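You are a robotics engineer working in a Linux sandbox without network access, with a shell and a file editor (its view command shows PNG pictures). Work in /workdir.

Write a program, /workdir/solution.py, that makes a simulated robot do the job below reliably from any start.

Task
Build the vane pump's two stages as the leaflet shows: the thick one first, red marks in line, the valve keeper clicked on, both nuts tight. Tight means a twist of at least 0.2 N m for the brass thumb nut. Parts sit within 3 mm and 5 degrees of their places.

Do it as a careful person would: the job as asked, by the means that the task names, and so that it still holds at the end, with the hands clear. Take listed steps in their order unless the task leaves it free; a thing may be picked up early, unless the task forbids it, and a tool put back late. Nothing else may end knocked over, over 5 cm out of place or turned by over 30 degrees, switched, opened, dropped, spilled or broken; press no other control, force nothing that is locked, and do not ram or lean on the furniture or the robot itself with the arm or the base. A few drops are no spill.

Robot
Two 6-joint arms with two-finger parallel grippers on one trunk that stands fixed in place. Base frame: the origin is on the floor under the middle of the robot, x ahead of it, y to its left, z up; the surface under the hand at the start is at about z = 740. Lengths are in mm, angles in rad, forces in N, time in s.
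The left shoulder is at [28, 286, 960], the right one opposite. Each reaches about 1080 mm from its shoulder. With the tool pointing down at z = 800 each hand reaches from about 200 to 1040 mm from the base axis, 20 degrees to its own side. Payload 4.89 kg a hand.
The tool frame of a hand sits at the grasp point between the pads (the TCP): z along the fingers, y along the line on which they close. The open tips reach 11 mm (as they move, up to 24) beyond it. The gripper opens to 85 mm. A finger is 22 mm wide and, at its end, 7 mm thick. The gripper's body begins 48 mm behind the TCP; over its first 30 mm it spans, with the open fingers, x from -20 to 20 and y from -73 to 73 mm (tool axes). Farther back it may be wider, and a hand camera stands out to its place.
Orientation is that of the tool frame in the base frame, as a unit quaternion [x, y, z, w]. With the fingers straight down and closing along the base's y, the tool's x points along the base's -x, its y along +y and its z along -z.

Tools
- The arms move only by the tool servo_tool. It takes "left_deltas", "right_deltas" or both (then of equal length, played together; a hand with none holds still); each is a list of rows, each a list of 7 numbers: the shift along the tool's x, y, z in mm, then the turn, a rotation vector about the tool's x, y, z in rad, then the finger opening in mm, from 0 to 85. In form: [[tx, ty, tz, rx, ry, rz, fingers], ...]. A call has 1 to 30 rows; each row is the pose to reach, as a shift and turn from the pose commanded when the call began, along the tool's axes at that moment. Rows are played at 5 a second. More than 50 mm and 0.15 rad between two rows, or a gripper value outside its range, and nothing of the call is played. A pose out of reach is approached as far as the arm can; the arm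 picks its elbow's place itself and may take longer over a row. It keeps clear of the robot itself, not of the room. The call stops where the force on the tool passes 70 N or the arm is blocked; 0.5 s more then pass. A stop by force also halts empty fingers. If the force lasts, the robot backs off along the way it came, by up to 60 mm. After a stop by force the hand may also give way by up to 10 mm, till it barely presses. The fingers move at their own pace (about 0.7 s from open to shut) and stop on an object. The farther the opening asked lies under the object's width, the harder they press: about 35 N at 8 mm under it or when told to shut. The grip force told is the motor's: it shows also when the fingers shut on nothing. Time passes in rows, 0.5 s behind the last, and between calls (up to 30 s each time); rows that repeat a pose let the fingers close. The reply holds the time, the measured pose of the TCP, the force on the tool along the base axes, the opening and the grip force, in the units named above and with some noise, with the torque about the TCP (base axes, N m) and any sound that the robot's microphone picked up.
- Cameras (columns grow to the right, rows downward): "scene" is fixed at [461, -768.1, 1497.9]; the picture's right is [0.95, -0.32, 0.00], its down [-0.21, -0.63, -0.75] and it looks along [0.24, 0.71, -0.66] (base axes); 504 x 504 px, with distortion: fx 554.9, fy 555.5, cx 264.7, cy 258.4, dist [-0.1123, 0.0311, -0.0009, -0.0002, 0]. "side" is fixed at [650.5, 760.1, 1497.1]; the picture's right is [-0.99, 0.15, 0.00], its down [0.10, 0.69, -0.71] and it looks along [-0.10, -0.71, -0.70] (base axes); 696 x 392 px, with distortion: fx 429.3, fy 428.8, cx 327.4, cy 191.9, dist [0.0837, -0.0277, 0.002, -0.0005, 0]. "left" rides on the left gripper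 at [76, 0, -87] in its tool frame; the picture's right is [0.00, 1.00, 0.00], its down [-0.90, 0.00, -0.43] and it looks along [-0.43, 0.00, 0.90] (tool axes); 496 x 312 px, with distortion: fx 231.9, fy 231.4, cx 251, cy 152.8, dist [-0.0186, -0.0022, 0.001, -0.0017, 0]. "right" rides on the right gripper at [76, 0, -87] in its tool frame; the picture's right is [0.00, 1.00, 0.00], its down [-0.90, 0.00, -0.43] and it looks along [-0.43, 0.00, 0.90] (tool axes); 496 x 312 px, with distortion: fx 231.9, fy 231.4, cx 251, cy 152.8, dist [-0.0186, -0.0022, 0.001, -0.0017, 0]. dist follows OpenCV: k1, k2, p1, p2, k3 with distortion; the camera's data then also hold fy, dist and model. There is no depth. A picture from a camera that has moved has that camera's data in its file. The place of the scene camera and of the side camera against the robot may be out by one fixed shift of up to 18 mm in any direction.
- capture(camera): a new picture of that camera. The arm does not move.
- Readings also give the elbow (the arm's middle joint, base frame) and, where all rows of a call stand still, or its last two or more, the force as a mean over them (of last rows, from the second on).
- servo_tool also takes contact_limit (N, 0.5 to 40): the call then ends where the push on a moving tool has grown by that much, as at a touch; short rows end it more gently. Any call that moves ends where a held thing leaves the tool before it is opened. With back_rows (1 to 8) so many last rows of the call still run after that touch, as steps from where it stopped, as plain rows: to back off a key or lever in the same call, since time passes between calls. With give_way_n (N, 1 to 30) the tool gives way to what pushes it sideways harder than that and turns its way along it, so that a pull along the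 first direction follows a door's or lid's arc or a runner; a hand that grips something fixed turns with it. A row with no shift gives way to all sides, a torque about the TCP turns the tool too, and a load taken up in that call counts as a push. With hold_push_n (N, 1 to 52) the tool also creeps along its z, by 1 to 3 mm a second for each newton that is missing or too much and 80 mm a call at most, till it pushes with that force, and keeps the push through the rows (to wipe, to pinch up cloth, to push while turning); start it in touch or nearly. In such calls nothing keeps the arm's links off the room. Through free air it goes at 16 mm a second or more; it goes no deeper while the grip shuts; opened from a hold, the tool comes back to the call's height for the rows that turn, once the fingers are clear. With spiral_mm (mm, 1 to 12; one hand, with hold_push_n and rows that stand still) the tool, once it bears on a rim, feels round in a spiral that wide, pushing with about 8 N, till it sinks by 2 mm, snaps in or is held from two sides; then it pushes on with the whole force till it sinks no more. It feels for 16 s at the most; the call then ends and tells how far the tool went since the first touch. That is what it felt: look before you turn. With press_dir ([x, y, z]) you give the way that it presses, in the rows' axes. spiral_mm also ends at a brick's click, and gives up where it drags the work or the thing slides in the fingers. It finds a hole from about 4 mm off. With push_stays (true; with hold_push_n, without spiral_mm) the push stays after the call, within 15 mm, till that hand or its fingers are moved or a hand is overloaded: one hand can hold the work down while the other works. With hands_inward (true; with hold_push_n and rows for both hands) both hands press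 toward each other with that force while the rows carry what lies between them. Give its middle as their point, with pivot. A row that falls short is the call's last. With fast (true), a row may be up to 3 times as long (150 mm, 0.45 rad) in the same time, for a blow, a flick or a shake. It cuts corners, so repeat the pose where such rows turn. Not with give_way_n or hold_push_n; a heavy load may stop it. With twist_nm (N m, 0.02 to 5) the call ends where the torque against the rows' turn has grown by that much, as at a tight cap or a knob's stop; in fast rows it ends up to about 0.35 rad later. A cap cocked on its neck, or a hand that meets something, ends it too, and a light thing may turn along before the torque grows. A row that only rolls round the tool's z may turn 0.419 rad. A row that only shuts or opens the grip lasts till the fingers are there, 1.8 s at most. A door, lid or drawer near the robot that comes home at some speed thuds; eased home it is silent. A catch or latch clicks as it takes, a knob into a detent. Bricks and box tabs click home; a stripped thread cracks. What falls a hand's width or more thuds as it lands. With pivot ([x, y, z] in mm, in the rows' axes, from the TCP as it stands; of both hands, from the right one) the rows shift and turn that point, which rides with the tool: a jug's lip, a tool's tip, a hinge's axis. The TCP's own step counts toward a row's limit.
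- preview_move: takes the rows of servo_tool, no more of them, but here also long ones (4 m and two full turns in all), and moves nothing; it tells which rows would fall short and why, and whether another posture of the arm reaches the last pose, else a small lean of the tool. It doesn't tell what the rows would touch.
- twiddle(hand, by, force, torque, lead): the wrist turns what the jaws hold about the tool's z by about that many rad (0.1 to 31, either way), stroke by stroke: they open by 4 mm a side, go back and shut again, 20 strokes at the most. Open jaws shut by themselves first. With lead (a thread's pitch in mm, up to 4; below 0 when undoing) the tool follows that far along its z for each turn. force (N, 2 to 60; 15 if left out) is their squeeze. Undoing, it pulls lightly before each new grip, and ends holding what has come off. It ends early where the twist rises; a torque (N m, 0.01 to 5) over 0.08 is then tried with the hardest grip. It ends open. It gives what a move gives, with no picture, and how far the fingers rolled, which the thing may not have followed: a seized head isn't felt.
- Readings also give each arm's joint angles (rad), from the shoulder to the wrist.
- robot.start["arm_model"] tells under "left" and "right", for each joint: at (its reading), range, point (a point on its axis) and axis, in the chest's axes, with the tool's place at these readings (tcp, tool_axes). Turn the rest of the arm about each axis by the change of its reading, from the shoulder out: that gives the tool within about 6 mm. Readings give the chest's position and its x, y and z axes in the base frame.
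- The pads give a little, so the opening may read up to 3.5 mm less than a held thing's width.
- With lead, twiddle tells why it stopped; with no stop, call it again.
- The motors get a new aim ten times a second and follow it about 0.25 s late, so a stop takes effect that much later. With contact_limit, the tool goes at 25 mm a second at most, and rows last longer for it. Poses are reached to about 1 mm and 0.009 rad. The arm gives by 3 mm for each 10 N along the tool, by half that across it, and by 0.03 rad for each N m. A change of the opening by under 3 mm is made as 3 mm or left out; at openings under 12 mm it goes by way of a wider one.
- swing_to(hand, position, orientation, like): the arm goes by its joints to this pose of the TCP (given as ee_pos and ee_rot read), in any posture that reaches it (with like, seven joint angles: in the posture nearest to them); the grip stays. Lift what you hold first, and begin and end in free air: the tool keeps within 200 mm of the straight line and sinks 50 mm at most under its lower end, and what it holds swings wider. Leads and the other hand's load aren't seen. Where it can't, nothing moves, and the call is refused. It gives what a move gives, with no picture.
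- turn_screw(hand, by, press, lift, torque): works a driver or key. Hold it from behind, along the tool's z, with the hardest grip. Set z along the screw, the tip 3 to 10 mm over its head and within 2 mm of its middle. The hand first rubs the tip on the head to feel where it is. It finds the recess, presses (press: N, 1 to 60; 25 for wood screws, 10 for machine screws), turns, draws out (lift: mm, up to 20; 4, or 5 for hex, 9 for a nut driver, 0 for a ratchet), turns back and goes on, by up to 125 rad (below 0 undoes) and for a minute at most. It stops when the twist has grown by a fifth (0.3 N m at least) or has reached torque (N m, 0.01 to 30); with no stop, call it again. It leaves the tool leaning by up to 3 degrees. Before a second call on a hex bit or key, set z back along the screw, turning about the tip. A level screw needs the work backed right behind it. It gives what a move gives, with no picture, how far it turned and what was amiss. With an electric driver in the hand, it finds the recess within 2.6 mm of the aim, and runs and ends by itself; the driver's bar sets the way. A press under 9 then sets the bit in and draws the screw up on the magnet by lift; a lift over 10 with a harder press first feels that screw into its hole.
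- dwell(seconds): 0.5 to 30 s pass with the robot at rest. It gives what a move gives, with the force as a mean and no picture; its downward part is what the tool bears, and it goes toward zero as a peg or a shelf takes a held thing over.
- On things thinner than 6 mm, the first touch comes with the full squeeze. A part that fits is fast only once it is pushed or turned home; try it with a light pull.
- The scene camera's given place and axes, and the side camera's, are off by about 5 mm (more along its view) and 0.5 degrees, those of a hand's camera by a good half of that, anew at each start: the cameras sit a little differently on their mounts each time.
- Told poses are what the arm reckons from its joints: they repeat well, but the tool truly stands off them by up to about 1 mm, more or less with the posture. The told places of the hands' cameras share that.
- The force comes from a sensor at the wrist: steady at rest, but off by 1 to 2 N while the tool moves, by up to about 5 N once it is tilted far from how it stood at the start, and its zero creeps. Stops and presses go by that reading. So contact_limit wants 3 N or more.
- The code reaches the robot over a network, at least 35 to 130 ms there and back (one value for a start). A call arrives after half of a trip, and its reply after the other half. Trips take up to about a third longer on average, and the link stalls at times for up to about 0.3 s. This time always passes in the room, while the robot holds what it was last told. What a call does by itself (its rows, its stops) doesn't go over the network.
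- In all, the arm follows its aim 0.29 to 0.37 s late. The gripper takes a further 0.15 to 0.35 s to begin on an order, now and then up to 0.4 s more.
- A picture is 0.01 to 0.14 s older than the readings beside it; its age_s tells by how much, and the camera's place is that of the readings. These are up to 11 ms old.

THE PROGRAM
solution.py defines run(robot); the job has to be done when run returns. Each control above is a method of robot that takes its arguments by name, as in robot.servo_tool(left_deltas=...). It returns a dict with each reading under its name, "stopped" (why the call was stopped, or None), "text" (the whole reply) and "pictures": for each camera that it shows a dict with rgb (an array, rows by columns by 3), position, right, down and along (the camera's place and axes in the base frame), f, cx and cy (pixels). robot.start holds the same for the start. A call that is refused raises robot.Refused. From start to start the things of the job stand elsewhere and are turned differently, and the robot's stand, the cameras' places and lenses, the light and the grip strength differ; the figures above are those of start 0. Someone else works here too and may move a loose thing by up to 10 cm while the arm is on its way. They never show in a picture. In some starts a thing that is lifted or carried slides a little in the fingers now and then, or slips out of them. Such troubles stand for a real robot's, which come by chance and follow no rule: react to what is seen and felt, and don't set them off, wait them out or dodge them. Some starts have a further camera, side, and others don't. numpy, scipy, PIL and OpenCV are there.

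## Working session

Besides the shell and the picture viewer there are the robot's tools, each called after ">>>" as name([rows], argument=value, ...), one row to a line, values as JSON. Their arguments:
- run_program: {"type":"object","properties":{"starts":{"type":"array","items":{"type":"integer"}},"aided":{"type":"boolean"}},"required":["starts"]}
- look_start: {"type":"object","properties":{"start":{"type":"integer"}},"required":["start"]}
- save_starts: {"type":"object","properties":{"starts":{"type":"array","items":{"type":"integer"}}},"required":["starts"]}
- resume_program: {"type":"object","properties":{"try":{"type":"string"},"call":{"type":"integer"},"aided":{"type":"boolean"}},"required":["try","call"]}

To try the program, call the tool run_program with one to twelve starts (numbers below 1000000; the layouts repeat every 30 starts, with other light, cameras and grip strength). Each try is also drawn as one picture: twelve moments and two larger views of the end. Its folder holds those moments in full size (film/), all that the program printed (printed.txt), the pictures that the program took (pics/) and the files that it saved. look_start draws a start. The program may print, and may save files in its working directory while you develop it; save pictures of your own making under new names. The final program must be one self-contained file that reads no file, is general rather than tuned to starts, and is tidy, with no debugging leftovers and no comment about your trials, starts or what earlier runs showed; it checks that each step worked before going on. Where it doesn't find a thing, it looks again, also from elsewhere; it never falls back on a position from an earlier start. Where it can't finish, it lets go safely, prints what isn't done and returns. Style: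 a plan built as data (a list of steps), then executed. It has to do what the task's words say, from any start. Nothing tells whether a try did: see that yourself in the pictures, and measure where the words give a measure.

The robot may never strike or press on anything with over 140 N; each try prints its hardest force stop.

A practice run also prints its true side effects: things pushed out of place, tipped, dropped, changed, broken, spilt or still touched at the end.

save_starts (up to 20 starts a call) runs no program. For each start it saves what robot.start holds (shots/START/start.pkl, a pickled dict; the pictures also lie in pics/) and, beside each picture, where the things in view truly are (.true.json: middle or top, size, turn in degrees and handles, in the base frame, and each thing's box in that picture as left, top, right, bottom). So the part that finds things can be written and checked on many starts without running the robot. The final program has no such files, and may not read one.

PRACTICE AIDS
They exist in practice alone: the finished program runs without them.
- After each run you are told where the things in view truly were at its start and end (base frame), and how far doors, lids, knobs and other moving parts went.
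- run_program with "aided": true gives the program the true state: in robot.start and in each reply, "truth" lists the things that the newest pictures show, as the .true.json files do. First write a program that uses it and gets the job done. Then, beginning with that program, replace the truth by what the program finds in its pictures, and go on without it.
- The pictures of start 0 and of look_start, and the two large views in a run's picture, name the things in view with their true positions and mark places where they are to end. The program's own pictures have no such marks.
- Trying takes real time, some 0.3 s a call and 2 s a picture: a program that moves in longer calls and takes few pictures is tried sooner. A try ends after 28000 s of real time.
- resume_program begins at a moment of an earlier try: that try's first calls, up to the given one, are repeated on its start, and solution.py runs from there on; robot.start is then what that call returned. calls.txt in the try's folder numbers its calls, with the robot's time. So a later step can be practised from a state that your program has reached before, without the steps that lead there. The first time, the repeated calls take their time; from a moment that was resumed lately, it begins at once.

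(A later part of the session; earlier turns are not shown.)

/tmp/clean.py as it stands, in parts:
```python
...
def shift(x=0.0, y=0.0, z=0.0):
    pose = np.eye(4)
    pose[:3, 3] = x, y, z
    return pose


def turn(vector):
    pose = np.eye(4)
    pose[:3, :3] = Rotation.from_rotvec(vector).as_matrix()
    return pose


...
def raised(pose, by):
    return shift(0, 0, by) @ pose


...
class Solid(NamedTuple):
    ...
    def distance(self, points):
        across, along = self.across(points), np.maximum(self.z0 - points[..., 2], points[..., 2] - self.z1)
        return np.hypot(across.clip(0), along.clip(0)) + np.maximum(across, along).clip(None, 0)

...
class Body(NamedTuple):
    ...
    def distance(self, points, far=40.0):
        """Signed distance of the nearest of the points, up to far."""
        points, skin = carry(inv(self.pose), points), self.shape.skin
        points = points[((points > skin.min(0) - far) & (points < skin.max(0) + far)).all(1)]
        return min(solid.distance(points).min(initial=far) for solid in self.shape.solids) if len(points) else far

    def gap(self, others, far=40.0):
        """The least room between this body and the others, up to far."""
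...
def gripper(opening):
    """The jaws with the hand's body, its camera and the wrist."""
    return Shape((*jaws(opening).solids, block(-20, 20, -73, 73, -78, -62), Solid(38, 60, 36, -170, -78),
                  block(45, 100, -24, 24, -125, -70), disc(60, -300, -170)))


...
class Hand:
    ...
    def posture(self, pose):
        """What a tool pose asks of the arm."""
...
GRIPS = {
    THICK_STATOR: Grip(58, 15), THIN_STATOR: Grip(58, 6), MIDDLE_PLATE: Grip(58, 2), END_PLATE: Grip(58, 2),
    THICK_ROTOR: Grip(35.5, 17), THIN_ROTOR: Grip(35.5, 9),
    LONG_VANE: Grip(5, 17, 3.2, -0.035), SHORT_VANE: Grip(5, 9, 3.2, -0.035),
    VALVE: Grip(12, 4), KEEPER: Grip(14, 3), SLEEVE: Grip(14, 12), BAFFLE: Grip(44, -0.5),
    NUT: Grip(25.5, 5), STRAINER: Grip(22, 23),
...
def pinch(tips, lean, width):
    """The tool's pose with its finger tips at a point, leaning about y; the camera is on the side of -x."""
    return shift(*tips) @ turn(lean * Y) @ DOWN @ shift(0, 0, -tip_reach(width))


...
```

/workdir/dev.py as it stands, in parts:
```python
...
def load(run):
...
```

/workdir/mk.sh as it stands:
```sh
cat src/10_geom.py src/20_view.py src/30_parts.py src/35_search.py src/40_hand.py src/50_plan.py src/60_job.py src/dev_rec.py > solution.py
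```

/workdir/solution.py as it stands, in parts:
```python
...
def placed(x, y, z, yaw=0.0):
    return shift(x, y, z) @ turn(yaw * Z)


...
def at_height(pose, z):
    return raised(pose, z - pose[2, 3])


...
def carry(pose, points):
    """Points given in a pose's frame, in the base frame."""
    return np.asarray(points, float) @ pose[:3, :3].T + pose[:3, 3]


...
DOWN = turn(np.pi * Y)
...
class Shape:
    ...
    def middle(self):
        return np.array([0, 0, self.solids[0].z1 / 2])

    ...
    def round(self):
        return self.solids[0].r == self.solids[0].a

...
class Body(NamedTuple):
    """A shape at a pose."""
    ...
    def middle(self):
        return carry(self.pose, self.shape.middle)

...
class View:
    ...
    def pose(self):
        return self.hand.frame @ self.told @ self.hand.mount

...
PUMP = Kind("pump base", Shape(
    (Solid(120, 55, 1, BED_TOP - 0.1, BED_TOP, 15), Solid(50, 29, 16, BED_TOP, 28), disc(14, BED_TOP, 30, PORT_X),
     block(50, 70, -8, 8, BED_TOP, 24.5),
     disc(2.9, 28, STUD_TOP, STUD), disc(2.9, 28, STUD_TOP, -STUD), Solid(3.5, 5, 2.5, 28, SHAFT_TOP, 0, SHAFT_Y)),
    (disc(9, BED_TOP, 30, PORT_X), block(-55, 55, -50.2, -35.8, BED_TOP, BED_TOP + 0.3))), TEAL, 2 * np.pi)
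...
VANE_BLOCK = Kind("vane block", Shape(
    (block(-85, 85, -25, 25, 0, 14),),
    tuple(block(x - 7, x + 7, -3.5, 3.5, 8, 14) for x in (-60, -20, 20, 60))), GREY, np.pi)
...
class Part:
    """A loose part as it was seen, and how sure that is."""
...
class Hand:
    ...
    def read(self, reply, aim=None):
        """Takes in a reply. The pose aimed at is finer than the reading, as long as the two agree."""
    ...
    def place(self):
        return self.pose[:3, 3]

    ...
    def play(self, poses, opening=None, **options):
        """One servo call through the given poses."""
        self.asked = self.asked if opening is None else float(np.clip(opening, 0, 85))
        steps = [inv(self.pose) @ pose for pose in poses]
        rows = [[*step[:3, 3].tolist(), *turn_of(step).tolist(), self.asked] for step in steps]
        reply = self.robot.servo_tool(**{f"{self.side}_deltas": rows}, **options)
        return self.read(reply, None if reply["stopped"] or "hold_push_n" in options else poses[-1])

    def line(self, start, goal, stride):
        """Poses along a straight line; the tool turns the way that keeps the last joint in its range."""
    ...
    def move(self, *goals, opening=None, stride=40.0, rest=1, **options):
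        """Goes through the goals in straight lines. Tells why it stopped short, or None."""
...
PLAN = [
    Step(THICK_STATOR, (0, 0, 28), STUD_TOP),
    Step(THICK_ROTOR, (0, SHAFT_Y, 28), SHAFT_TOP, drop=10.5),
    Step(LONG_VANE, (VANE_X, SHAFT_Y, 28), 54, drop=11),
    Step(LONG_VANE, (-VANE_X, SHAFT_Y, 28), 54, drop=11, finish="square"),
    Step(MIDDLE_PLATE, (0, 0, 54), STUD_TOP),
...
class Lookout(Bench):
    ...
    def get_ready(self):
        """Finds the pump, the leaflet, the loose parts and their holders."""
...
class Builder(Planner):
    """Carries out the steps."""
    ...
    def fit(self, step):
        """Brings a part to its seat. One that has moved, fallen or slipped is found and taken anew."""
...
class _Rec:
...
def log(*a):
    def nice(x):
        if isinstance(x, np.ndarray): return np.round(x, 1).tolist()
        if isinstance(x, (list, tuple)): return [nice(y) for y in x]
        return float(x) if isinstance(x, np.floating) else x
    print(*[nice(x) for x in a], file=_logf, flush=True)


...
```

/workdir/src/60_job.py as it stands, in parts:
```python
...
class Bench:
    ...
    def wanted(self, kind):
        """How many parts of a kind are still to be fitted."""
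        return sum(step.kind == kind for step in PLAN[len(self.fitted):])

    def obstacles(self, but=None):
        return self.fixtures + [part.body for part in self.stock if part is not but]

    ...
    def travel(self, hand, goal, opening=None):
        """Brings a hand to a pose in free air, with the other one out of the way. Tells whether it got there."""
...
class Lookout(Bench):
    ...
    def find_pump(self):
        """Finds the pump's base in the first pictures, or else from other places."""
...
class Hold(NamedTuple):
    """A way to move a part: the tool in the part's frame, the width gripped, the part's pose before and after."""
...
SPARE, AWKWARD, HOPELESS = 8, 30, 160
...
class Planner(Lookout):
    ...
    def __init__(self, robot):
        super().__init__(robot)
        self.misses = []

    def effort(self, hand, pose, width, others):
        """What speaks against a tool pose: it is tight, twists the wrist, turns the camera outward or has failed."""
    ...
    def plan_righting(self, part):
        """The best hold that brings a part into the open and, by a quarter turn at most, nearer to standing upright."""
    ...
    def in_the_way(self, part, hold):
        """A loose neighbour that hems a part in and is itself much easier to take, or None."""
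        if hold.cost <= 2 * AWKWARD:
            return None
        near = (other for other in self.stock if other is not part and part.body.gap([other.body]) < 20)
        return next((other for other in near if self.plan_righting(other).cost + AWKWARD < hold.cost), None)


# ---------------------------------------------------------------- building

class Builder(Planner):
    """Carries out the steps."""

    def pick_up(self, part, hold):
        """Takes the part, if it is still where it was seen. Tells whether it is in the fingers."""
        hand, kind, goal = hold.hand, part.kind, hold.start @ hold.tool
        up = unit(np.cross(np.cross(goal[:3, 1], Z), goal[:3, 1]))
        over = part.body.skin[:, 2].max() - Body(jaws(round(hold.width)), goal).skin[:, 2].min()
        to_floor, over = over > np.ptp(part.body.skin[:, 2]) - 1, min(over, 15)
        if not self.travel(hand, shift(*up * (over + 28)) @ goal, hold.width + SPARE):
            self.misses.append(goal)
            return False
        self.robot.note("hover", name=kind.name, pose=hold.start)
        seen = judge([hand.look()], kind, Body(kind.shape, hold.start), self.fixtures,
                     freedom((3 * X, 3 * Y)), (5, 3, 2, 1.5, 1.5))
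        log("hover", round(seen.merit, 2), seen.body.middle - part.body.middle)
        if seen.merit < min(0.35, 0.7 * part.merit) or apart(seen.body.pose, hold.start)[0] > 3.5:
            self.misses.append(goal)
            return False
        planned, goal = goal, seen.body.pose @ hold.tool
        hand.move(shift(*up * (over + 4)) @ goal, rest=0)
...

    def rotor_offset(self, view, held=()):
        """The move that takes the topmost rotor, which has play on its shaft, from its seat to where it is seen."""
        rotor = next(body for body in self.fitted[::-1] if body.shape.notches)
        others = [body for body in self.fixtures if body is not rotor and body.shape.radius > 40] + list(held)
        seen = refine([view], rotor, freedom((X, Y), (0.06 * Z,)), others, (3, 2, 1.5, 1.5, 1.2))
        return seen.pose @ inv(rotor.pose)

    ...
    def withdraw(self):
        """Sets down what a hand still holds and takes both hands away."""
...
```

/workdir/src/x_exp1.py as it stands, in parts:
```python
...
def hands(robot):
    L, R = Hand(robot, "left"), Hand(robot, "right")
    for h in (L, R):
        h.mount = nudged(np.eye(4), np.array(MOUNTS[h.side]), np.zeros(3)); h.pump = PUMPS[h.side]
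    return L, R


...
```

```bash
cd /workdir && cat dev.py | head -80; cat src/dev_drill.py
```

```text
import pickle, cv2, numpy as np, glob
from lib import grid, save
def load(run):
    run=(glob.glob(f'/workdir/runs/{run}')+glob.glob(f'/workdir/runs/{run}*'))[0]; out=[]
    with open(run+'/rec.pkl','rb') as f:
        while True:
            try: n,kw,r=pickle.load(f)
            except (EOFError,pickle.UnpicklingError): break
            for p in r.get('pictures',{}).values(): p['rgb']=cv2.imdecode(p['rgb'],1)
            out.append((n,kw,r))
    return out
class Fake:
    def __init__(s,start): s.start=start
def overlay(v,bodies,size=110,s=3,ctr=None,others=(),gain=1):
    im=cv2.resize(np.clip(v.rgb*float(gain),0,255).astype(np.uint8),None,fx=s,fy=s,interpolation=cv2.INTER_CUBIC)
    for b,col in zip(bodies,[(255,0,0),(0,255,0),(0,255,255)]*20):
        for u,w in v.project(v.edges(b,others)[0]): cv2.circle(im,(int(((u+.5)*s-.5)*8),int(((w+.5)*s-.5)*8)),6,col,-1,cv2.LINE_AA,3)
    c=v.project(bodies[0].middle) if ctr is None else ctr
    return cv2.getRectSubPix(im,(int(size*s),int(size*s)),(float(c[0]*s),float(c[1]*s)))

def dataset(run):
    """hands, calibration views, survey views"""
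    import solution as S
    R=load(run); st=R[0][2]
    H={s:S.Hand(Fake(st),s) for s in('left','right')}
    first=[S.View(H[s],st['pictures'][s]) for s in H]
    V={'calib':[],'survey':[]}; T={}; lab=None
    for n,kw,r in R[1:]:
        if n=='note': lab=kw['label']
        elif n=='capture': V.setdefault(lab,[]).append(S.View(H[kw['camera']],r['pictures'][kw['camera']]))
        elif n=='servo_tool':
            for h in H.values(): h.read(r)
        for t in r.get('truth',[]): T[(t['name'],tuple(t['centre']))]=t
    return H,first,V,list(T.values())

def surveys():
    C=pickle.load(open('/workdir/calib.pkl','rb'))
    for run in sorted({k[0] for k in C}):
        H,first,V,T=dataset(run)
        for s,h in H.items(): h.mount,h.frame,pump=C[run,s]
        yield run,H,first,V,T,pump

def noted(run):
    """(note, view) pairs with the hands calibrated as in the run"""
    import solution as S
    R=load(run); H={s:S.Hand(Fake(R[0][2]),s) for s in('left','right')}
    out=[]; note=None; cal={'left':[],'right':[]}; job=S.Builder(Fake(R[0][2])); job.hands=list(H.values()); job.find_pump()
    for n,kw,r in R[1:]:
        if n=='note': note=kw
        elif n=='capture':
            h=H[kw['camera']]; v=S.View(h,r['pictures'][h.side]); v.truth=r.get('truth',[]); cal[h.side].append(v)
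            if len(cal[h.side])==5:
                it=iter(cal[h.side]); job.look_from=lambda *a: next(it); job.calibrate(h,h.side=='right')
            if note: out.append((note,v)); note=None
        else:
            for h in H.values(): h.read(r)
    return job,out

def views_of(run):
    """job (calibrated as in the run) and every view, with its call number and truth"""
    import solution as S
    R=load(run); H={s:S.Hand(Fake(R[0][2]),s) for s in('left','right')}
    out=[]; note=None; cal={'left':[],'right':[]}; job=S.Builder(Fake(R[0][2])); job.hands=list(H.values()); job.find_pump(); k=0
    for n,kw,r in R[1:]:
        if n=='note': note=kw; continue
        k+=1
        if n=='capture':
            h=H[kw['camera']]; v=S.View(h,r['pictures'][h.side]); v.truth=r.get('truth',[]); v.n=k; v.note=note; note=None; cal[h.side].append(v); out.append(v)
            if len(cal[h.side])==5:
                it=iter(cal[h.side]); job.look_from=lambda *a: next(it); job.calibrate(h,h.side=='right')
        else:
            for h in H.values(): h.read(r)
    return job,out

class _H: pass
def load_set(run):
    import solution as S
    D=pickle.load(open(f'/workdir/sets/{run}.pkl','rb')); H={}
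    for s,(m,f) in D['hands'].items(): H[s]=_H(); H[s].mount,H[s].frame,H[s].side=m,f,s
    def un(p):


# ---- development drill: the hand drops parts on purpose, to practise finding them again
_rng = None


class _Done(Exception):
    pass


def _drop(b, hand, step, seat):
    goal = raised(seat, STUD_TOP + 12 - step.seat[2]) @ inv(hand.held.pose)
    b.park(next(other for other in b.hands if other is not hand))
    b.busy = hand
    poses = [hand.pose]
    for corner in b.route(hand, goal):
        poses += hand.line(poses[-1], corner, 40)
    poses = poses[1:]
    k = int(_rng.integers(0, max(1, len(poses) - 1)))
    tilt = _rng.choice([0, _rng.uniform(0.2, 0.5)]) * _rng.choice([-1, 1]) * (step.kind.shape.radius < 40)
    first = max(0, k - 3)
    poses = [pose @ turn(tilt * Y) for pose in poses]
    hand.move(*poses[:first + 1], rest=0)
    last = poses[first + 1:k + 3] or poses[-1:]
    rows = [[*s[:3, 3].tolist(), *turn_of(s).tolist(), min(85, hand.asked + 16 * (first + 1 + i >= k))] for i, s in enumerate(inv(hand.pose) @ p for p in last)]
    rows += rows[-1:]
    hand.held = None
    hand.read(b.robot.servo_tool(**{f"{hand.side}_deltas": rows}))
    hand.grip(hand.asked)
    hand.move(hand.pose @ turn(-tilt * Y))
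    log("DROP row", k, "of", len(poses), "tilt", round(float(tilt), 2))
    raise Slipped


class _Driller(Builder):
    drops = 0
    done = ()

    @property
    def fixtures(self):
        return super().fixtures + list(self.done)

    def insert(self, hand, step, seat):
        if self.drops:
            self.drops -= 1
            _drop(self, hand, step, seat)
        if MODE == "A":
            self.set_aside(hand, step.kind)
            self.done += (self.stock.pop().body,)
            raise _Done
        return super().insert(hand, step, seat)

    def fit(self, step):
        self.drops = int(_rng.random() < CHANCE.get(step.kind.name, 0))
        if MODE == "B":
            return super().fit(step)
        try:
            if self.drops:
                super().fit(step)
        except _Done:
            log("DRILL OK", step.kind.name)
        except Stuck as trouble:
            log("DRILL FAILED", step.kind.name, trouble, truth_all(step.kind))
            self.withdraw()


Builder = _Driller
_run2 = run


def run(robot):
    global _rng
    _rng = np.random.default_rng([SEED, int(robot.start["pictures"]["left"]["rgb"].sum())])
    _run2(robot)
```

```bash
cd /workdir && cat > upto.py <<'EOF'
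"""upto(run, call): replays a run with the run's own program; gives module and builder at that call (cached)"""
import sys, numpy as np, os, importlib.util, glob, pickle
from dev import load
class Stop(BaseException): pass
def upto(run, call, src=None):
    d=glob.glob(f'/workdir/runs/{run}')[0]
    R=[x for x in load(run) if x[0]!='note']
    os.makedirs('/tmp/rp',exist_ok=True); cwd=os.getcwd(); os.chdir('/tmp/rp')
    spec=importlib.util.spec_from_file_location('S',src or d+'/solution.py'); S=importlib.util.module_from_spec(spec); sys.modules['S']=S; spec.loader.exec_module(S)
    class Robot:
        start=R[0][2]; n=0
        class Refused(Exception): pass
        def note(s,*a,**k): pass
        def __getattr__(s,name):
            def c(**kw):
                Robot.n+=1
                if Robot.n>call: raise Stop
                n,k0,r=R[Robot.n]; assert n==name,(Robot.n,n,name)
                return r
            return c
    b=S.Builder(Robot())
    try:
        b.get_ready()
        for step in S.PLAN: b.fit(step)
    except Stop: pass
    os.chdir(cwd)
    return S,b
def dump(S,b,path):
    bodies=lambda B:[(x.pose) for x in B]
    pickle.dump(dict(start={k:v for k,v in b.robot.start.items() if k!='pictures'},pump=b.pump.pose,leaflet=b.leaflet.pose,holders=[(h.shape==S.BAFFLE_REST,h.pose) for h in b.holders],fitted=bodies(b.fitted),stock=[(p.kind.name,p.body.pose,p.merit) for p in b.stock]),open(path,'wb'))
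def restore(S,path):
    D=pickle.load(open(path,'rb'))
    class R:
        start=D['start']
    b=S.Builder(R()); K={k.name:k for k in S.KINDS}
    b.pump=S.Body(S.PUMP.shape,D['pump']); b.leaflet=S.Body(S.LEAFLET,D['leaflet'])
    b.holders=[S.Body(S.BAFFLE_REST if r else S.VANE_BLOCK.shape,p) for r,p in D['holders']]
    b.fitted=[S.Body(s.kind.shape,p) for s,p in zip(S.PLAN,D['fitted'])]
    b.stock=[S.Part(K[n],S.Body(K[n].shape,p),m) for n,p,m in D['stock']]
    return b
if __name__=='__main__':
    S,b=upto(sys.argv[1],int(sys.argv[2])); dump(S,b,sys.argv[3])
    print(b.pump.pose[:3,3],b.leaflet.pose.round(2),[(p.kind.name,p.body.middle.round()) for p in b.stock])
EOF
time python3 upto.py 048_start62 530 /workdir/st62.pkl
```

```text
[720.54059054 120.00631729 740.        ] [[-1.3000e-01  8.8000e-01  4.7000e-01  9.2358e+02]
 [-9.9000e-01 -1.1000e-01 -6.0000e-02  1.3624e+02]
 [ 0.0000e+00 -4.7000e-01  8.8000e-01  7.4000e+02]
 [ 0.0000e+00  0.0000e+00  0.0000e+00  1.0000e+00]] [('thumb nut', array([ 695., -143.,  748.])), ('thumb nut', array([ 888., -196.,  748.])), ('oil baffle', array([878.,  39., 742.]))]
real	2m35.047s
user	2m33.449s
sys	0m1.030s
```

```bash
cd /workdir && cat > t60.py <<'EOF'
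import numpy as np, solution as S, upto
b=upto.restore(S,'st62.pkl'); part=b.stock[-1]; g=S.GRIPS[part.kind]
for h in b.hands:
  for flip in (0,np.pi):
    for aside in (0,-22,22):
      for lean in (0,.2,-.2,.4,-.4):
        tool=S.shift(aside,0,g.tips+11*abs(np.sin(lean)))@S.turn(lean*S.Y)@S.turn(flip*S.Z)@S.pinch((0,0,0),0,g.width)
        p=part.body.pose@tool; po=h.posture(p)
        print(h.side,round(flip),aside,lean,'stretch',round(po.stretch),round(h.posture(S.raised(p,60)).stretch),'roll',round(po.roll,2),'gap',round(S.Body(S.gripper(52),p).gap([b.leaflet],30),1),'joints',round(b.leaflet.distance(po.joints,180)))
EOF
python3 t60.py | head -64
```

```text
left 0 0 0 stretch 794 799 roll 1.77 gap -6.0 joints 149
left 0 0 0.2 stretch 777 782 roll 1.72 gap -6.0 joints 150
left 0 0 -0.2 stretch 813 819 roll 1.83 gap -5.9 joints 146
left 0 0 0.4 stretch 763 767 roll 1.66 gap -6.0 joints 145
left 0 0 -0.4 stretch 835 840 roll 1.9 gap -6.0 joints 138
left 0 -22 0 stretch 801 807 roll 1.79 gap -5.8 joints 148
left 0 -22 0.2 stretch 783 788 roll 1.74 gap -6.0 joints 149
left 0 -22 -0.2 stretch 822 828 roll 1.86 gap -6.0 joints 145
left 0 -22 0.4 stretch 768 772 roll 1.69 gap -5.9 joints 144
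left 0 -22 -0.4 stretch 845 850 roll 1.93 gap -5.8 joints 137
left 0 22 0 stretch 786 792 roll 1.75 gap -6.0 joints 150
left 0 22 0.2 stretch 770 776 roll 1.69 gap -5.5 joints 151
left 0 22 -0.2 stretch 805 810 roll 1.81 gap -6.0 joints 147
left 0 22 0.4 stretch 758 762 roll 1.63 gap -6.0 joints 146
left 0 22 -0.4 stretch 825 830 roll 1.88 gap -5.9 joints 139
left 3 0 0 stretch 794 799 roll -1.37 gap -6.0 joints 149
left 3 0 0.2 stretch 777 782 roll -1.43 gap -6.0 joints 150
left 3 0 -0.2 stretch 813 819 roll -1.31 gap -5.9 joints 146
left 3 0 0.4 stretch 763 767 roll -1.48 gap -6.0 joints 145
left 3 0 -0.4 stretch 835 840 roll -1.24 gap -6.0 joints 138
left 3 -22 0 stretch 801 807 roll -1.35 gap -5.8 joints 148
left 3 -22 0.2 stretch 783 788 roll -1.4 gap -6.0 joints 149
left 3 -22 -0.2 stretch 822 828 roll -1.29 gap -6.0 joints 145
left 3 -22 0.4 stretch 768 772 roll -1.45 gap -5.9 joints 144
left 3 -22 -0.4 stretch 845 850 roll -1.21 gap -5.8 joints 137
left 3 22 0 stretch 786 792 roll -1.39 gap -6.0 joints 150
left 3 22 0.2 stretch 770 776 roll -1.45 gap -5.5 joints 151
left 3 22 -0.2 stretch 805 810 roll -1.33 gap -6.0 joints 147
left 3 22 0.4 stretch 758 762 roll -1.51 gap -6.0 joints 146
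left 3 22 -0.4 stretch 825 830 roll -1.26 gap -5.9 joints 139
right 0 0 0 stretch 830 835 roll 1.11 gap -6.0 joints 149
right 0 0 0.2 stretch 861 867 roll 1.06 gap -6.0 joints 150
right 0 0 -0.2 stretch 801 805 roll 1.16 gap -5.9 joints 146
right 0 0 0.4 stretch 894 900 roll 0.98 gap -6.0 joints 145
right 0 0 -0.4 stretch 775 778 roll 1.19 gap -6.0 joints 138
right 0 -22 0 stretch 817 823 roll 1.14 gap -5.8 joints 148
right 0 -22 0.2 stretch 848 854 roll 1.08 gap -6.0 joints 149
right 0 -22 -0.2 stretch 789 794 roll 1.18 gap -6.0 joints 145
right 0 -22 0.4 stretch 880 886 roll 1.0 gap -5.9 joints 144
right 0 -22 -0.4 stretch 764 768 roll 1.22 gap -5.8 joints 137
right 0 22 0 stretch 842 847 roll 1.09 gap -6.0 joints 150
right 0 22 0.2 stretch 875 880 roll 1.04 gap -5.5 joints 151
right 0 22 -0.2 stretch 812 817 roll 1.14 gap -6.0 joints 147
right 0 22 0.4 stretch 909 914 roll 0.96 gap -6.0 joints 146
right 0 22 -0.4 stretch 786 789 roll 1.17 gap -5.9 joints 139
right 3 0 0 stretch 830 835 roll -2.03 gap -6.0 joints 149
right 3 0 0.2 stretch 861 867 roll -2.08 gap -6.0 joints 150
right 3 0 -0.2 stretch 801 805 roll -1.98 gap -5.9 joints 146
right 3 0 0.4 stretch 894 900 roll -2.16 gap -6.0 joints 145
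right 3 0 -0.4 stretch 775 778 roll -1.95 gap -6.0 joints 138
right 3 -22 0 stretch 817 823 roll -2.01 gap -5.8 joints 148
right 3 -22 0.2 stretch 848 854 roll -2.06 gap -6.0 joints 149
right 3 -22 -0.2 stretch 789 794 roll -1.96 gap -6.0 joints 145
right 3 -22 0.4 stretch 880 886 roll -2.14 gap -5.9 joints 144
right 3 -22 -0.4 stretch 764 768 roll -1.92 gap -5.8 joints 137
right 3 22 0 stretch 842 847 roll -2.05 gap -6.0 joints 150
right 3 22 0.2 stretch 875 880 roll -2.1 gap -5.5 joints 151
right 3 22 -0.2 stretch 812 817 roll -2.0 gap -6.0 joints 147
right 3 22 0.4 stretch 909 914 roll -2.18 gap -6.0 joints 146
right 3 22 -0.4 stretch 786 789 roll -1.97 gap -5.9 joints 139
```

```bash
cd /workdir && for r in $(ls runs | cut -c1-3 | sort -u); do n=$(ls -d runs/${r}_* | wc -l); s=$(cat runs/${r}_*/log.txt 2>/dev/null | grep -c SLIPPED); d=$(cat runs/${r}_*/log.txt 2>/dev/null| grep -c "^DROP"); f=$(cat runs/${r}_*/log.txt 2>/dev/null| grep -c "DRILL FAILED"); t=$(cat runs/${r}_*/printed.txt | grep -c "^Stopped"); echo "$r n=$n slips=$s drops=$d drillfail=$f stopped=$t"; done | tail -32; grep -H "DRILL FAILED" runs/0[34]*/log.txt | cut -c1-220; grep -H "^Stopped" runs/0[2-4]*/printed.txt | cut -c1-140
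```

```text
017 n=3 slips=0 drops=0 drillfail=0 stopped=0
018 n=8 slips=0 drops=0 drillfail=0 stopped=5
019 n=5 slips=5 drops=0 drillfail=0 stopped=1
020 n=6 slips=57 drops=51 drillfail=20 stopped=0
021 n=6 slips=58 drops=53 drillfail=3 stopped=1
022 n=6 slips=24 drops=20 drillfail=0 stopped=4
023 n=6 slips=31 drops=28 drillfail=0 stopped=1
024 n=10 slips=5 drops=0 drillfail=0 stopped=0
025 n=1 slips=0 drops=0 drillfail=0 stopped=0
026 n=1 slips=0 drops=0 drillfail=0 stopped=0
027 n=1 slips=0 drops=0 drillfail=0 stopped=0
028 n=12 slips=15 drops=0 drillfail=0 stopped=2
029 n=1 slips=0 drops=0 drillfail=0 stopped=0
030 n=1 slips=1 drops=0 drillfail=0 stopped=0
031 n=1 slips=0 drops=0 drillfail=0 stopped=0
032 n=1 slips=0 drops=0 drillfail=0 stopped=0
033 n=1 slips=0 drops=0 drillfail=0 stopped=0
034 n=1 slips=0 drops=0 drillfail=0 stopped=0
035 n=1 slips=0 drops=0 drillfail=0 stopped=0
036 n=1 slips=0 drops=0 drillfail=0 stopped=0
037 n=1 slips=0 drops=0 drillfail=0 stopped=0
038 n=1 slips=0 drops=0 drillfail=0 stopped=0
039 n=1 slips=0 drops=0 drillfail=0 stopped=0
040 n=1 slips=0 drops=0 drillfail=0 stopped=0
041 n=1 slips=0 drops=0 drillfail=0 stopped=0
042 n=1 slips=0 drops=0 drillfail=0 stopped=0
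043 n=1 slips=0 drops=0 drillfail=0 stopped=0
044 n=8 slips=10 drops=0 drillfail=0 stopped=0
045 n=1 slips=0 drops=0 drillfail=0 stopped=0
046 n=1 slips=0 drops=0 drillfail=0 stopped=0
047 n=1 slips=0 drops=0 drillfail=0 stopped=0
048 n=12 slips=9 drops=0 drillfail=0 stopped=1
runs/021_start15/printed.txt:Stopped: row 1 steps farther than a row can; nothing moved. Not fitted: thick stator, thick rotor, long vane, l
runs/022_start15/printed.txt:Stopped: the long vane did not go in. Not fitted: long vane, long vane, middle plate, thin stator, thin rotor, 
runs/022_start24/printed.txt:Stopped: no short vane was found. Not fitted: short vane, end plate, exhaust valve, valve keeper, spacer sleeve
runs/022_start25/printed.txt:Stopped: the thin stator did not go in. Not fitted: thin stator, thin rotor, short vane, short vane, end plate,
runs/022_start28/printed.txt:Stopped: the thick rotor did not go in. Not fitted: thick rotor, long vane, long vane, middle plate, thin stato
runs/023_start15/printed.txt:Stopped: no middle plate was found. Not fitted: middle plate, thin stator, thin rotor, short vane, short vane, 
runs/028_start43/printed.txt:Stopped: a thumb nut did not get tight. Not fitted: thumb nut, inlet strainer.
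runs/028_start49/printed.txt:Stopped: no inlet strainer was found. Not fitted: inlet strainer.
runs/048_start62/printed.txt:Stopped (Stuck): the oil baffle did not go in. Not fitted: oil baffle, thumb nut, thumb nut, inlet strainer.cat: 'runs/002_*/printed.txt': No such file or directory
```

```bash
cd /workdir && cat src/x_edge.py src/x_run.py; cat mkd.sh; sed -n 468,476p runs/048_start62/calls.txt | cut -c1-150
```

```text
def run(robot):
    robot = _Rec(robot)
    PLAN[:] = [Step(THICK_STATOR, (0, 0, 28), STUD_TOP), Step(MIDDLE_PLATE, (0, 0, 54), STUD_TOP)]
    b = Builder(robot)
    b.hands[0].move(raised(b.hands[0].pose, 100), opening=85)
    robot.start["pictures"] = {h.side: robot._r.capture(camera=h.side)["pictures"][h.side] for h in b.hands}
    b.get_ready()
    b.fitted = [Body(THICK_STATOR.shape, b.pump.pose @ shift(0, 0, 28))]
    try:
        b.fit(PLAN[1])
    except Stuck as e:
        log("STUCK", e)
    b.withdraw()


def up(pose, z):
    return shift(0, 0, z - pose[2, 3]) @ pose


def run(robot):
    hands = [Hand(robot, side) for side in ("left", "right")]
    views = [View(hand, robot.start["pictures"][hand.side]) for hand in hands]
    pump = max((refine(views, body) for body in search(views, PUMP, TABLE, (650, 0), (350, 450), 3)), key=lambda b: match(views, b))
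    x, y = pump.pose[:2, 3]
    hands[1].move(shift(350, -450, 1050) @ DOWN)
    for hand, columns in zip(hands, ((110, 300), (-60, -240, -420))):
        hand.move(up(shift(x, y, 0) @ DOWN, 1000), opening=85)
        for yaw, pitch in ((0, 0), (0, 0.445), (0, -0.6), (1.57, 0), (-1.57, 0)):
            hand.move(placed(x, y, 910, yaw) @ turn(pitch * Y) @ DOWN, rest=2)
            robot.note("calib", side=hand.side)
            hand.look()
        for k, dy in enumerate(columns):
            for dx in (-200, -60, 80)[::(-1) ** k]:
                hand.move(shift(x + dx, y + dy, 930) @ DOWN, rest=2)
                robot.note("survey", side=hand.side)
                hand.look()
        hand.move(shift(x - 100, y + dy, 1000) @ DOWN, shift(350, 450 * hand.sign, 1050) @ DOWN)
# mkd.sh MODE SEED 'CHANCE dict'
sh mk.sh; cat src/dev_drill.py >> solution.py; printf '\n\nMODE, SEED, CHANCE = "%s", %s, %s\n' "$1" "$2" "$3" >> solution.py
468 924.1 s servo_tool
469 925.9 s servo_tool
470 926.0 s capture
471 931.5 s servo_tool
472 933.2 s servo_tool
473 934.8 s servo_tool
474 938.7 s servo_tool
475 938.8 s capture
476 941.1 s servo_tool
```

```bash
cd /workdir && cp -r src old/src_048 && python3 - <<'EOF'
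p='src/60_job.py'; s=open(p).read()
s=s.replace('''        return next((other for other in near if self.plan_righting(other).cost + AWKWARD < hold.cost), None)
''','''        return next((other for other in near if self.plan_righting(other).cost + AWKWARD < hold.cost), None)

    def way_out(self, part):
        """The level shift that runs a part into nothing and gives a hand more room over it."""
        others, handy = self.obstacles(but=part), (500, self.pump.pose[1, 3])

        def room(way):
            passing = (Body(part.kind.shape, shift(*share * way + 7 * Z) @ part.body.pose) for share in (0.3, 0.6, 1))
            over = part.body.middle + way + [50 * Z]
            return (20 * min(body.gap(others, 3) for body in passing) - 0.3 * norm(over[0, :2] - handy)
                    + min(body.distance(over, 120) for body in others))

        return max((carry(turn(yaw * Z), 45 * X) for yaw in np.arange(12) * np.pi / 6), key=room)

    def plan_dragging(self, part):
        """The best place for the shut finger tips on a part's top, to draw it out of a tight spot."""
        others, way, face = self.obstacles(but=part), self.way_out(part), part.body.face
        top = face[np.argmax(face[:, 2] + 0.002 * face @ way - 0.2 * norm(face - part.body.middle, axis=1))]
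        poses = [placed(*top, yaw) @ pinch((0, 0, 0), lean, 0) @ shift(-11)
                 for lean in (-0.15, -0.4, -0.65) for yaw in np.arange(12) * np.pi / 6]
        holds = (Hold(self.effort(hand, pose, 0, others) + self.effort(hand, shift(*way) @ pose, 0, others), hand,
                      inv(part.body.pose) @ pose, 0, part.body.pose, shift(*way) @ part.body.pose)
                 for hand in self.hands for pose in poses)
        return min(holds, key=lambda hold: hold.cost)
''')
s=s.replace('''    def rotor_offset(self, view, held=()):''','''    def drag(self, part):
        """Draws a part that can't be gripped toward the open, if the finger tips get onto it."""
        hold = self.plan_dragging(part)
        hand, start, end = hold.hand, hold.start @ hold.tool, hold.end @ hold.tool
        log("DRAG", hand.side, round(hold.cost, 1), start[:3, 3], end[:3, 3], start[:3, 2].round(2).tolist())
        if hold.cost > HOPELESS or not self.travel(hand, raised(start, 30), 0):
            return
        if hand.move(raised(start, -3), stride=3, contact_limit=4):
            log("touched", hand.place - start[:3, 3], hand.force)
            hand.play(hand.line(hand.pose, at_height(end, hand.place[2]), 4), hold_push_n=8,
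                      press_dir=(-hand.pose[2, :3]).tolist())
            log("dragged", hand.place - end[:3, 3], hand.force, hand.reply["stopped"])
        hand.move(raised(hand.pose, 30), stride=10)

    def rotor_offset(self, view, held=()):''')
s=s.replace('''                self.misses = []
                self.stock.remove(part)
''','''                self.drag(part)
                self.misses = []
                self.stock.remove(part)
''')
open(p,'w').write(s)
EOF
sh mk.sh; cat > t61.py <<'EOF'
import numpy as np, solution as S, upto, time
b=upto.restore(S,'st62.pkl'); part=b.stock[-1]
t=time.time(); h=b.plan_dragging(part); print(time.time()-t, h.cost,h.hand.side,(h.start@h.tool).round(2),h.end[:3,3])
EOF
python3 t61.py
cat > src/x_drag.py <<'EOF'


def run(robot):
    robot = _Rec(robot)
    b = Builder(robot)
    b.hands[0].move(shift(535, 166, 1046) @ DOWN, opening=85)
    b.hands[1].move(raised(b.hands[1].pose, 100), shift(508, -235, 1060) @ DOWN, opening=85)
    robot.start["pictures"] = {h.side: robot._r.capture(camera=h.side)["pictures"][h.side] for h in b.hands}
    b.find_pump()
    b.fitted = [Body(s.kind.shape, b.pump.pose @ shift(*s.seat)) for s in PLAN[:14]]
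    b.get_ready()
    b.fitted = [Body(s.kind.shape, b.pump.pose @ shift(*s.seat)) for s in PLAN[:14]]
    log([(p.kind.name, p.body.middle) for p in b.stock])
    b.stock = [p for p in b.stock if b.wanted(p.kind)]
    try:
        b.fit(PLAN[14])
    except Stuck as e:
        log("STUCK", e)
    b.withdraw()
EOF
cat src/x_drag.py >> solution.py
```

```text
0.5238919258117676 -0.2639344091086243 right [[-8.0000e-01 -5.0000e-01  3.4000e-01  8.7842e+02]
 [-4.6000e-01  8.7000e-01  1.9000e-01  3.9340e+01]
 [-3.9000e-01  0.0000e+00 -9.2000e-01  7.7136e+02]
 [ 0.0000e+00  0.0000e+00  0.0000e+00  1.0000e+00]] [839.0127846   61.58860373 740.30611861]
```

>>> resume_program(try="048_start62", call=473, aided=true)

```text
start 62: the program crashed; ended at 974 s after 19 calls; force stops 0; side effects: none; picture: runs/049_start62/film.png
truly, at the start (base frame, mm): thick stator middle [723.0, 300.0, 753.0], turned -45.0 degrees; thick rotor middle [619.0, 172.0, 753.0], turned -92.0 degrees; long vane middle [592.0, 8.0, 761.0], turned -108.0 degrees; long vane middle [579.0, -30.0, 761.0], turned -108.0 degrees; thin stator middle [556.0, 448.0, 749.0], turned -164.0 degrees; thin rotor middle [909.0, 398.0, 749.0], turned 112.0 degrees; short vane middle [547.0, 109.0, 749.0], turned 21.0 degrees; short vane middle [831.0, -79.0, 749.0], turned -31.0 degrees; black middle plate middle [563.0, 311.0, 745.0], turned -57.0 degrees; silver end plate middle [682.0, 474.0, 755.0], turned -162.0 degrees; exhaust valve middle [615.0, 116.0, 745.0], turned -155.0 degrees; inlet strainer middle [829.0, 8.0, 755.0], turned -97.0 degrees; blue oil baffle middle [787.0, -175.0, 756.0], turned -74.0 degrees; spacer sleeve middle [541.0, 203.0, 753.0], turned 118.0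 degrees; spacer sleeve middle [754.0, -70.0, 753.0], turned -104.0 degrees; valve keeper middle [719.0, -274.0, 746.0], turned -105.0 degrees
truly, at the end (base frame, mm): thick stator middle [721.0, 120.0, 781.0], turned -90.0 degrees; thick rotor middle [724.0, 120.0, 781.0], turned 90.0 degrees; long vane middle [723.0, 134.0, 781.0], turned -90.0 degrees; long vane middle [723.0, 105.0, 781.0], turned -90.0 degrees; thin stator middle [721.0, 120.0, 813.0], turned -90.0 degrees; thin rotor middle [723.0, 120.0, 813.0], turned 91.0 degrees; black middle plate middle [720.0, 120.0, 799.0], turned -90.0 degrees; silver end plate middle [720.0, 119.0, 837.0], turned -90.0 degrees; exhaust valve middle [704.0, 119.0, 839.0], turned 143.0 degrees; inlet strainer middle [829.0, 8.0, 755.0], turned -97.0 degrees; blue oil baffle middle [877.0, 39.0, 742.0], turned 85.0 degrees; spacer sleeve middle [719.0, 156.0, 847.0], turned 88.0 degrees; spacer sleeve middle [719.0, 84.0, 847.0], turned -69.0 degrees; valve keeper middle [704.0, 119.0, 851.0], turned -75.0 degrees; brass thumb nut middle [888.0, -196.0, 748.0], turned 4.0 degrees; brass thumb nut middle [694.0, -143.0, 748.0], turned 99.0 degrees
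Traceback (most recent call last):
  File "solution.py", line 1928, in run
    b.get_ready()
    ~~~~~~~~~~~^^
  File "solution.py", line 1215, in get_ready
    self.calibrate(hand, first=not views)
    ~~~~~~~~~~~~~~^^^^^^^^^^^^^^^^^^^^^^^
  File "solution.py", line 1193, in calibrate
    raise Stuck(f"the {hand.side} camera does not show the pump's base well")
<run_path>.Stuck: the right camera does not show the pump's base well
```

```bash
cd /workdir && cat > src/dev_resume.py <<'EOF'


# ---- development: the first calls are answered from an earlier try's record
class _Replay:
    def __init__(self, robot):
        self._r, self.Refused, self._k, self._R = robot, robot.Refused, 0, []
        with open(f"/workdir/runs/{RESUME[0]}/rec.pkl", "rb") as f:
            while len(self._R) <= RESUME[1]:
                n, kw, r = _pickle.load(f)
                for p in r.get("pictures", {}).values():
                    p["rgb"] = cv2.imdecode(p["rgb"], 1)
                if n != "note":
                    self._R.append((n, r))
        self.start = self._R[0][1]

    def __getattr__(self, name):
        def call(**kw):
            self._k += 1
            if self._k >= len(self._R):
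                return getattr(self._r, name)(**kw)
            assert self._R[self._k][0] == name, (self._k, name)
            return self._R[self._k][1]
        return call


_run3 = run


def run(robot):
    _run3(_Replay(robot))
EOF
cat > mkr.sh <<'EOF'
# mkr.sh RUN_startK CALL : program for resume_program
sh mk.sh; cat src/dev_resume.py >> solution.py; printf '\n\nRESUME = "%s", %s\n' "$1" "$2" >> solution.py
EOF
sh mkr.sh 048_start62 473
```

```text
(no output)
```

>>> resume_program(try="048_start62", call=473, aided=true)

```text
start 62: the program ran to its end; ended at 2577 s after 589 calls; force stops 0; side effects: none; picture: runs/050_start62/film.png
truly, at the start (base frame, mm): thick stator middle [723.0, 300.0, 753.0], turned -45.0 degrees; thick rotor middle [619.0, 172.0, 753.0], turned -92.0 degrees; long vane middle [592.0, 8.0, 761.0], turned -108.0 degrees; long vane middle [579.0, -30.0, 761.0], turned -108.0 degrees; thin stator middle [556.0, 448.0, 749.0], turned -164.0 degrees; thin rotor middle [909.0, 398.0, 749.0], turned 112.0 degrees; short vane middle [547.0, 109.0, 749.0], turned 21.0 degrees; short vane middle [831.0, -79.0, 749.0], turned -31.0 degrees; black middle plate middle [563.0, 311.0, 745.0], turned -57.0 degrees; silver end plate middle [682.0, 474.0, 755.0], turned -162.0 degrees; exhaust valve middle [615.0, 116.0, 745.0], turned -155.0 degrees; inlet strainer middle [829.0, 8.0, 755.0], turned -97.0 degrees; blue oil baffle middle [787.0, -175.0, 756.0], turned -74.0 degrees; spacer sleeve middle [541.0, 203.0, 753.0], turned 118.0 degrees; spacer sleeve middle [754.0, -70.0, 753.0], turned -104.0 degrees; valve keeper middle [719.0, -274.0, 746.0], turned -105.0 degrees
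truly, at the end (base frame, mm): thick stator middle [721.0, 120.0, 781.0], turned -90.0 degrees; thin stator middle [721.0, 120.0, 813.0], turned -90.0 degrees; black middle plate middle [720.0, 120.0, 799.0], turned -90.0 degrees; silver end plate middle [720.0, 119.0, 837.0], turned -90.0 degrees; exhaust valve middle [704.0, 119.0, 839.0], turned 143.0 degrees; inlet strainer middle [720.0, 38.0, 765.0], turned -48.0 degrees; blue oil baffle middle [721.0, 120.0, 862.0], turned 90.0 degrees; spacer sleeve middle [719.0, 156.0, 847.0], turned 88.0 degrees; spacer sleeve middle [719.0, 84.0, 847.0], turned -69.0 degrees; valve keeper middle [704.0, 119.0, 851.0], turned -75.0 degrees; brass thumb nut middle [720.0, 156.0, 872.0], turned -20.0 degrees; brass thumb nut middle [720.0, 84.0, 872.0], turned -6.0 degrees; red vial middle [610.0, -450.0, 777.0], turned -90.0 degrees; yellow vial middle [610.0, -500.0, 777.0], turned -90.0 degrees; blue vial middle [610.0, -400.0, 777.0], turned -90.0 degrees; vial block middle [610.0, -450.0, 750.0], turned -90.0 degrees
The pump is built.
```

```bash
cd /workdir && awk '/===== oil baffle/{p=1} p' runs/050_start62/log.txt | cut -c1-200 | head -90
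```

```text
===== oil baffle call 455
inspect oil baffle 0.83 0 [788.0, -175.0, 756.0] lead 2.24 
hold right 3.5 seat width 44 tool [-0.0, 0.0, 21.9] [0.0, 0.0, -1.0]
hover 0.82 [-0.2, -0.9, 0.0]
descent [0.0, 0.0, -1.2] [-0.3, -0.2, 0.2]
grip 44.0 dz -1.2 28.2 [-0.4, -0.3, 0.4]
gauge [-0.3, 0.0, 0.0] [-0.0, -0.0, -0.1] 0.77 
  ! 471 stopped in row 23 (right hand): the held thing left the tool; the commanded pose is now the measured one []
SLIPPED [730.6, 66.3, 911.9]
inspect oil baffle 0.0 0 [785.8, -176.1, 755.9] lead 0.0 TRUE [1.2, 1.1, -8.9] yaw 180 tilt 0
seek False [[[877.8, 39.2, 741.9], 0.68, 0], [[869.8, 37.7, 756.0], 0.28, 0]] ['TRUE', [[[877.0, 39.0, 742.0], 0]]]
inspect oil baffle 0.72 0 [878.1, 39.3, 742.2] lead 2.06 TRUE [-1.1, -0.3, -0.2] yaw 0 tilt 0
hold none
IN THE WAY inlet strainer
inspect inlet strainer 0.79 0 [830.1, 7.9, 755.4] lead 0.62 TRUE [-1.1, 0.1, -0.4] yaw -97 tilt 0
hover 0.83 [0.1, 0.2, 0.0]
descent [0.0, 0.0, 0.0] [-0.6, -0.2, 0.4]
grip 21.6 dz 0.0 32.4 [-0.5, -0.2, 1.0]
gauge [-1.0, -0.1, 1.4] [-0.0, -0.1, 0.0] 0.69 TRUE [-2.1, 0.2, 0.8] yaw -97 tilt 1
down [-0.0, -0.2, -0.8] [-0.3, 0.0, 1.0] stopped in row 7 (right hand): the force on the tool changed by as much as was asked; the commanded pose now lies on the row's line, as far along as the tool g
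inspect oil baffle 0.75 0 [877.9, 39.0, 742.3] lead 2.1 TRUE [-0.9, -0.0, -0.3] yaw 0 tilt 0
hold none
NO HOLD
DRAG right -0.3 [878.3, 39.3, 771.4] [839.4, 61.8, 771.4] [0.34, 0.19, -0.92]
seek False [[[868.8, 37.2, 756.0], 0.29, 0]] ['TRUE', [[[877.0, 39.0, 742.0], 0]]]
inspect oil baffle 0.8 0 [877.9, 39.4, 742.4] lead 2.1 TRUE [-0.9, -0.4, -0.4] yaw 0 tilt 0
hold none
NO HOLD
DRAG right -0.3 [878.4, 39.7, 771.5] [839.4, 62.2, 771.5] [0.34, 0.19, -0.92]
seek False [[[869.4, 37.2, 756.0], 0.29, 0]] ['TRUE', [[[877.0, 39.0, 742.0], 0]]]
inspect oil baffle 0.79 0 [878.0, 39.5, 742.2] lead 2.09 TRUE [-1.0, -0.5, -0.2] yaw 0 tilt 0
hold none
NO HOLD
DRAG right -0.3 [878.4, 39.7, 771.2] [839.4, 62.2, 771.2] [0.34, 0.19, -0.92]
seek False [[[868.7, 36.8, 756.0], 0.3, 0]] ['TRUE', [[[877.0, 39.0, 742.0], 0]]]
inspect oil baffle 0.79 0 [877.8, 39.3, 742.5] lead 2.09 TRUE [-0.8, -0.3, -0.5] yaw 0 tilt 0
hold none
NO HOLD
DRAG right -0.3 [878.2, 39.6, 771.5] [839.3, 62.1, 771.5] [0.34, 0.19, -0.92]
seek False [[[868.5, 36.5, 755.9], 0.29, 0]] ['TRUE', [[[877.0, 39.0, 742.0], 0]]]
inspect oil baffle 0.79 0 [877.9, 39.4, 742.1] lead 2.09 TRUE [-0.9, -0.4, -0.1] yaw 0 tilt 0
hold none
NO HOLD
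DRAG right -0.2 [878.4, 39.7, 771.1] [839.4, 62.2, 771.1] [0.34, 0.19, -0.92]
touched [-1.2, 0.4, -1.7] [-0.9, -0.2, 0.6]
dragged [2.2, -1.2, -1.6] [1.2, -2.5, 9.0] None
seek False [[[839.9, 60.7, 742.1], 0.71, 0], [[832.4, 62.9, 755.9], 0.28, 0]] ['TRUE', [[[840.0, 61.0, 742.0], 0]]]
inspect oil baffle 0.82 0 [840.5, 60.9, 742.5] lead 2.2 TRUE [-0.5, 0.1, -0.5] yaw 0 tilt 0
hold left 9.0 seat width 44 tool [-0.0, 0.0, 22.9] [0.0, 0.0, -1.0]
hover 0.84 [-0.2, -0.7, 0.0]
descent [0.0, 0.0, -1.2] [0.2, 0.3, 0.4]
grip 44.0 dz -1.2 32.6 [0.2, 0.3, 0.5]
gauge [-0.1, 0.1, 0.7] [0.0, -0.1, -0.1] 0.64 TRUE [-0.1, 0.9, -0.4] yaw 180 tilt 0
gauge [0.2, 0.1, -0.4] [0.0, 0.3, 0.1] 0.69 TRUE [-0.3, 1.0, -0.9] yaw -180 tilt 1
lower False [0.9, -0.9, 0.6] [1.7, 0.9, 5.0] []
placed 2 [0.3, 0.4, 0.8] 0.69 TRUE [0.5, -0.0, 0.0] yaw -180 tilt 0
===== thumb nut call 839
inspect thumb nut 0.85 0 [695.0, -142.7, 748.3] lead 0.43 TRUE [-1.0, -0.3, -0.3] yaw 99 tilt 0
hold right -0.4 seat width 25.5 tool [-0.0, 0.0, 29.4] [0.0, 0.0, -1.0]
hover 0.85 [0.4, -0.3, 0.0]
descent [0.0, 0.0, 0.0] [0.1, -0.1, -0.1]
grip 26.0 dz 0.0 32.4 [0.0, 0.0, -0.0]
gauge [-0.9, -0.0, 1.1] [-0.0, 0.2, 0.0] 0.66 TRUE [-1.7, 0.6, 0.3] yaw 129 tilt 0
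  ! 855 stopped in row 9 (right hand): the held thing left the tool; the commanded pose is now the measured one []
SLIPPED [709.2, -1.9, 873.1]
inspect thumb nut 0.0 0 [694.4, -143.3, 748.3] lead 0.0 TRUE [9.6, 111.3, -0.3] yaw 139 tilt 0
seek False [[[704.5, -31.6, 748.2], 0.72, 0]] ['TRUE', [[[888.0, -196.0, 748.0], 0], [[704.0, -32.0, 748.0], 0]]]
inspect thumb nut 0.82 0 [705.1, -31.6, 747.8] lead 0.49 TRUE [-1.1, -0.4, 0.2] yaw 139 tilt 0
hold right 2.3 seat width 25.5 tool [-0.0, 0.0, 29.4] [0.0, 0.0, -1.0]
hover 0.78 [-0.6, 0.9, 0.0]
descent [0.0, 0.0, 0.0] [0.4, -0.1, 0.5]
grip 26.0 dz 0.0 29.5 [0.2, -0.0, 0.5]
gauge [-0.7, -0.0, 1.1] [0.0, 0.2, -0.0] 0.64 TRUE [-0.7, -1.8, 1.7] yaw 49 tilt 1
gauge [-0.1, 0.0, 0.4] [0.0, 0.5, -0.0] 0.6 TRUE [-3.0, -0.4, 1.4] yaw 49 tilt 0
lower True [0.1, 0.4, 4.4] [0.0, 0.5, -0.6] []
spiral [0.8, 0.1, -1.8] [-0.0, -0.4, 7.1] ): it sank and bears again, or is held fro
placed 2 [0.7, -0.0, -0.3] 0.81 TRUE [-0.5, -0.0, 0.0] yaw 46 tilt 0
twiddle 0.3 17.802 None [720.1, 84.2, 896.1] []
twiddle 0.3 15.708 None [720.6, 84.6, 894.0] []
twiddle 0.3 4.416 the twist at the wrist rose to the torque asked for [719.9, 83.6, 894.1] []
twiddle 0.4 0.995 None [719.8, 82.9, 894.1] []
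placed 2 [0.5, 0.2, 0.3] 0.76 TRUE [-0.5, -0.0, 0.0] yaw -6 tilt 0
===== thumb nut call 942
inspect thumb nut 0.8 0 [889.0, -196.0, 748.3] lead 0.37 TRUE [-1.0, 0.0, -0.3] yaw 4 tilt 0
hold right 4.6 seat width 25.5 tool [-4.9, 0.0, 31.1] [0.2, 0.0, -0.98]
hover 0.81 [-0.4, -0.3, 0.0]
descent [0.0, 0.0, 0.0] [-0.1, -0.1, 0.1]
grip 24.9 dz 0.0 29.2 [-0.1, -0.2, -0.0]
gauge [-1.2, 0.0, 0.6] [0.0, 1.1, 0.0] 0.72 TRUE [-1.8, 0.8, 0.5] yaw 35 tilt 0
gauge [-0.3, -0.0, 0.7] [-0.0, 0.5, 0.0] 0.58 TRUE [-2.3, -0.2, 0.8] yaw 35 tilt 1
```

```bash
cd /workdir && sed -i 's/if hand.move(raised(start, -3), stride=3, contact_limit=4):/if hand.move(raised(start, -6), stride=3, contact_limit=4):/' src/60_job.py && sh mkd.sh B 7 '{"thick stator":.6,"thin stator":.6,"middle plate":.7,"end plate":.7,"oil baffle":.8,"thick rotor":.5,"thin rotor":.5,"long vane":.3,"short vane":.3,"exhaust valve":.5,"valve keeper":.5,"spacer sleeve":.3,"thumb nut":.4,"inlet strainer":.5}' && python3 -c "import solution"
```

```text
(no output)
```

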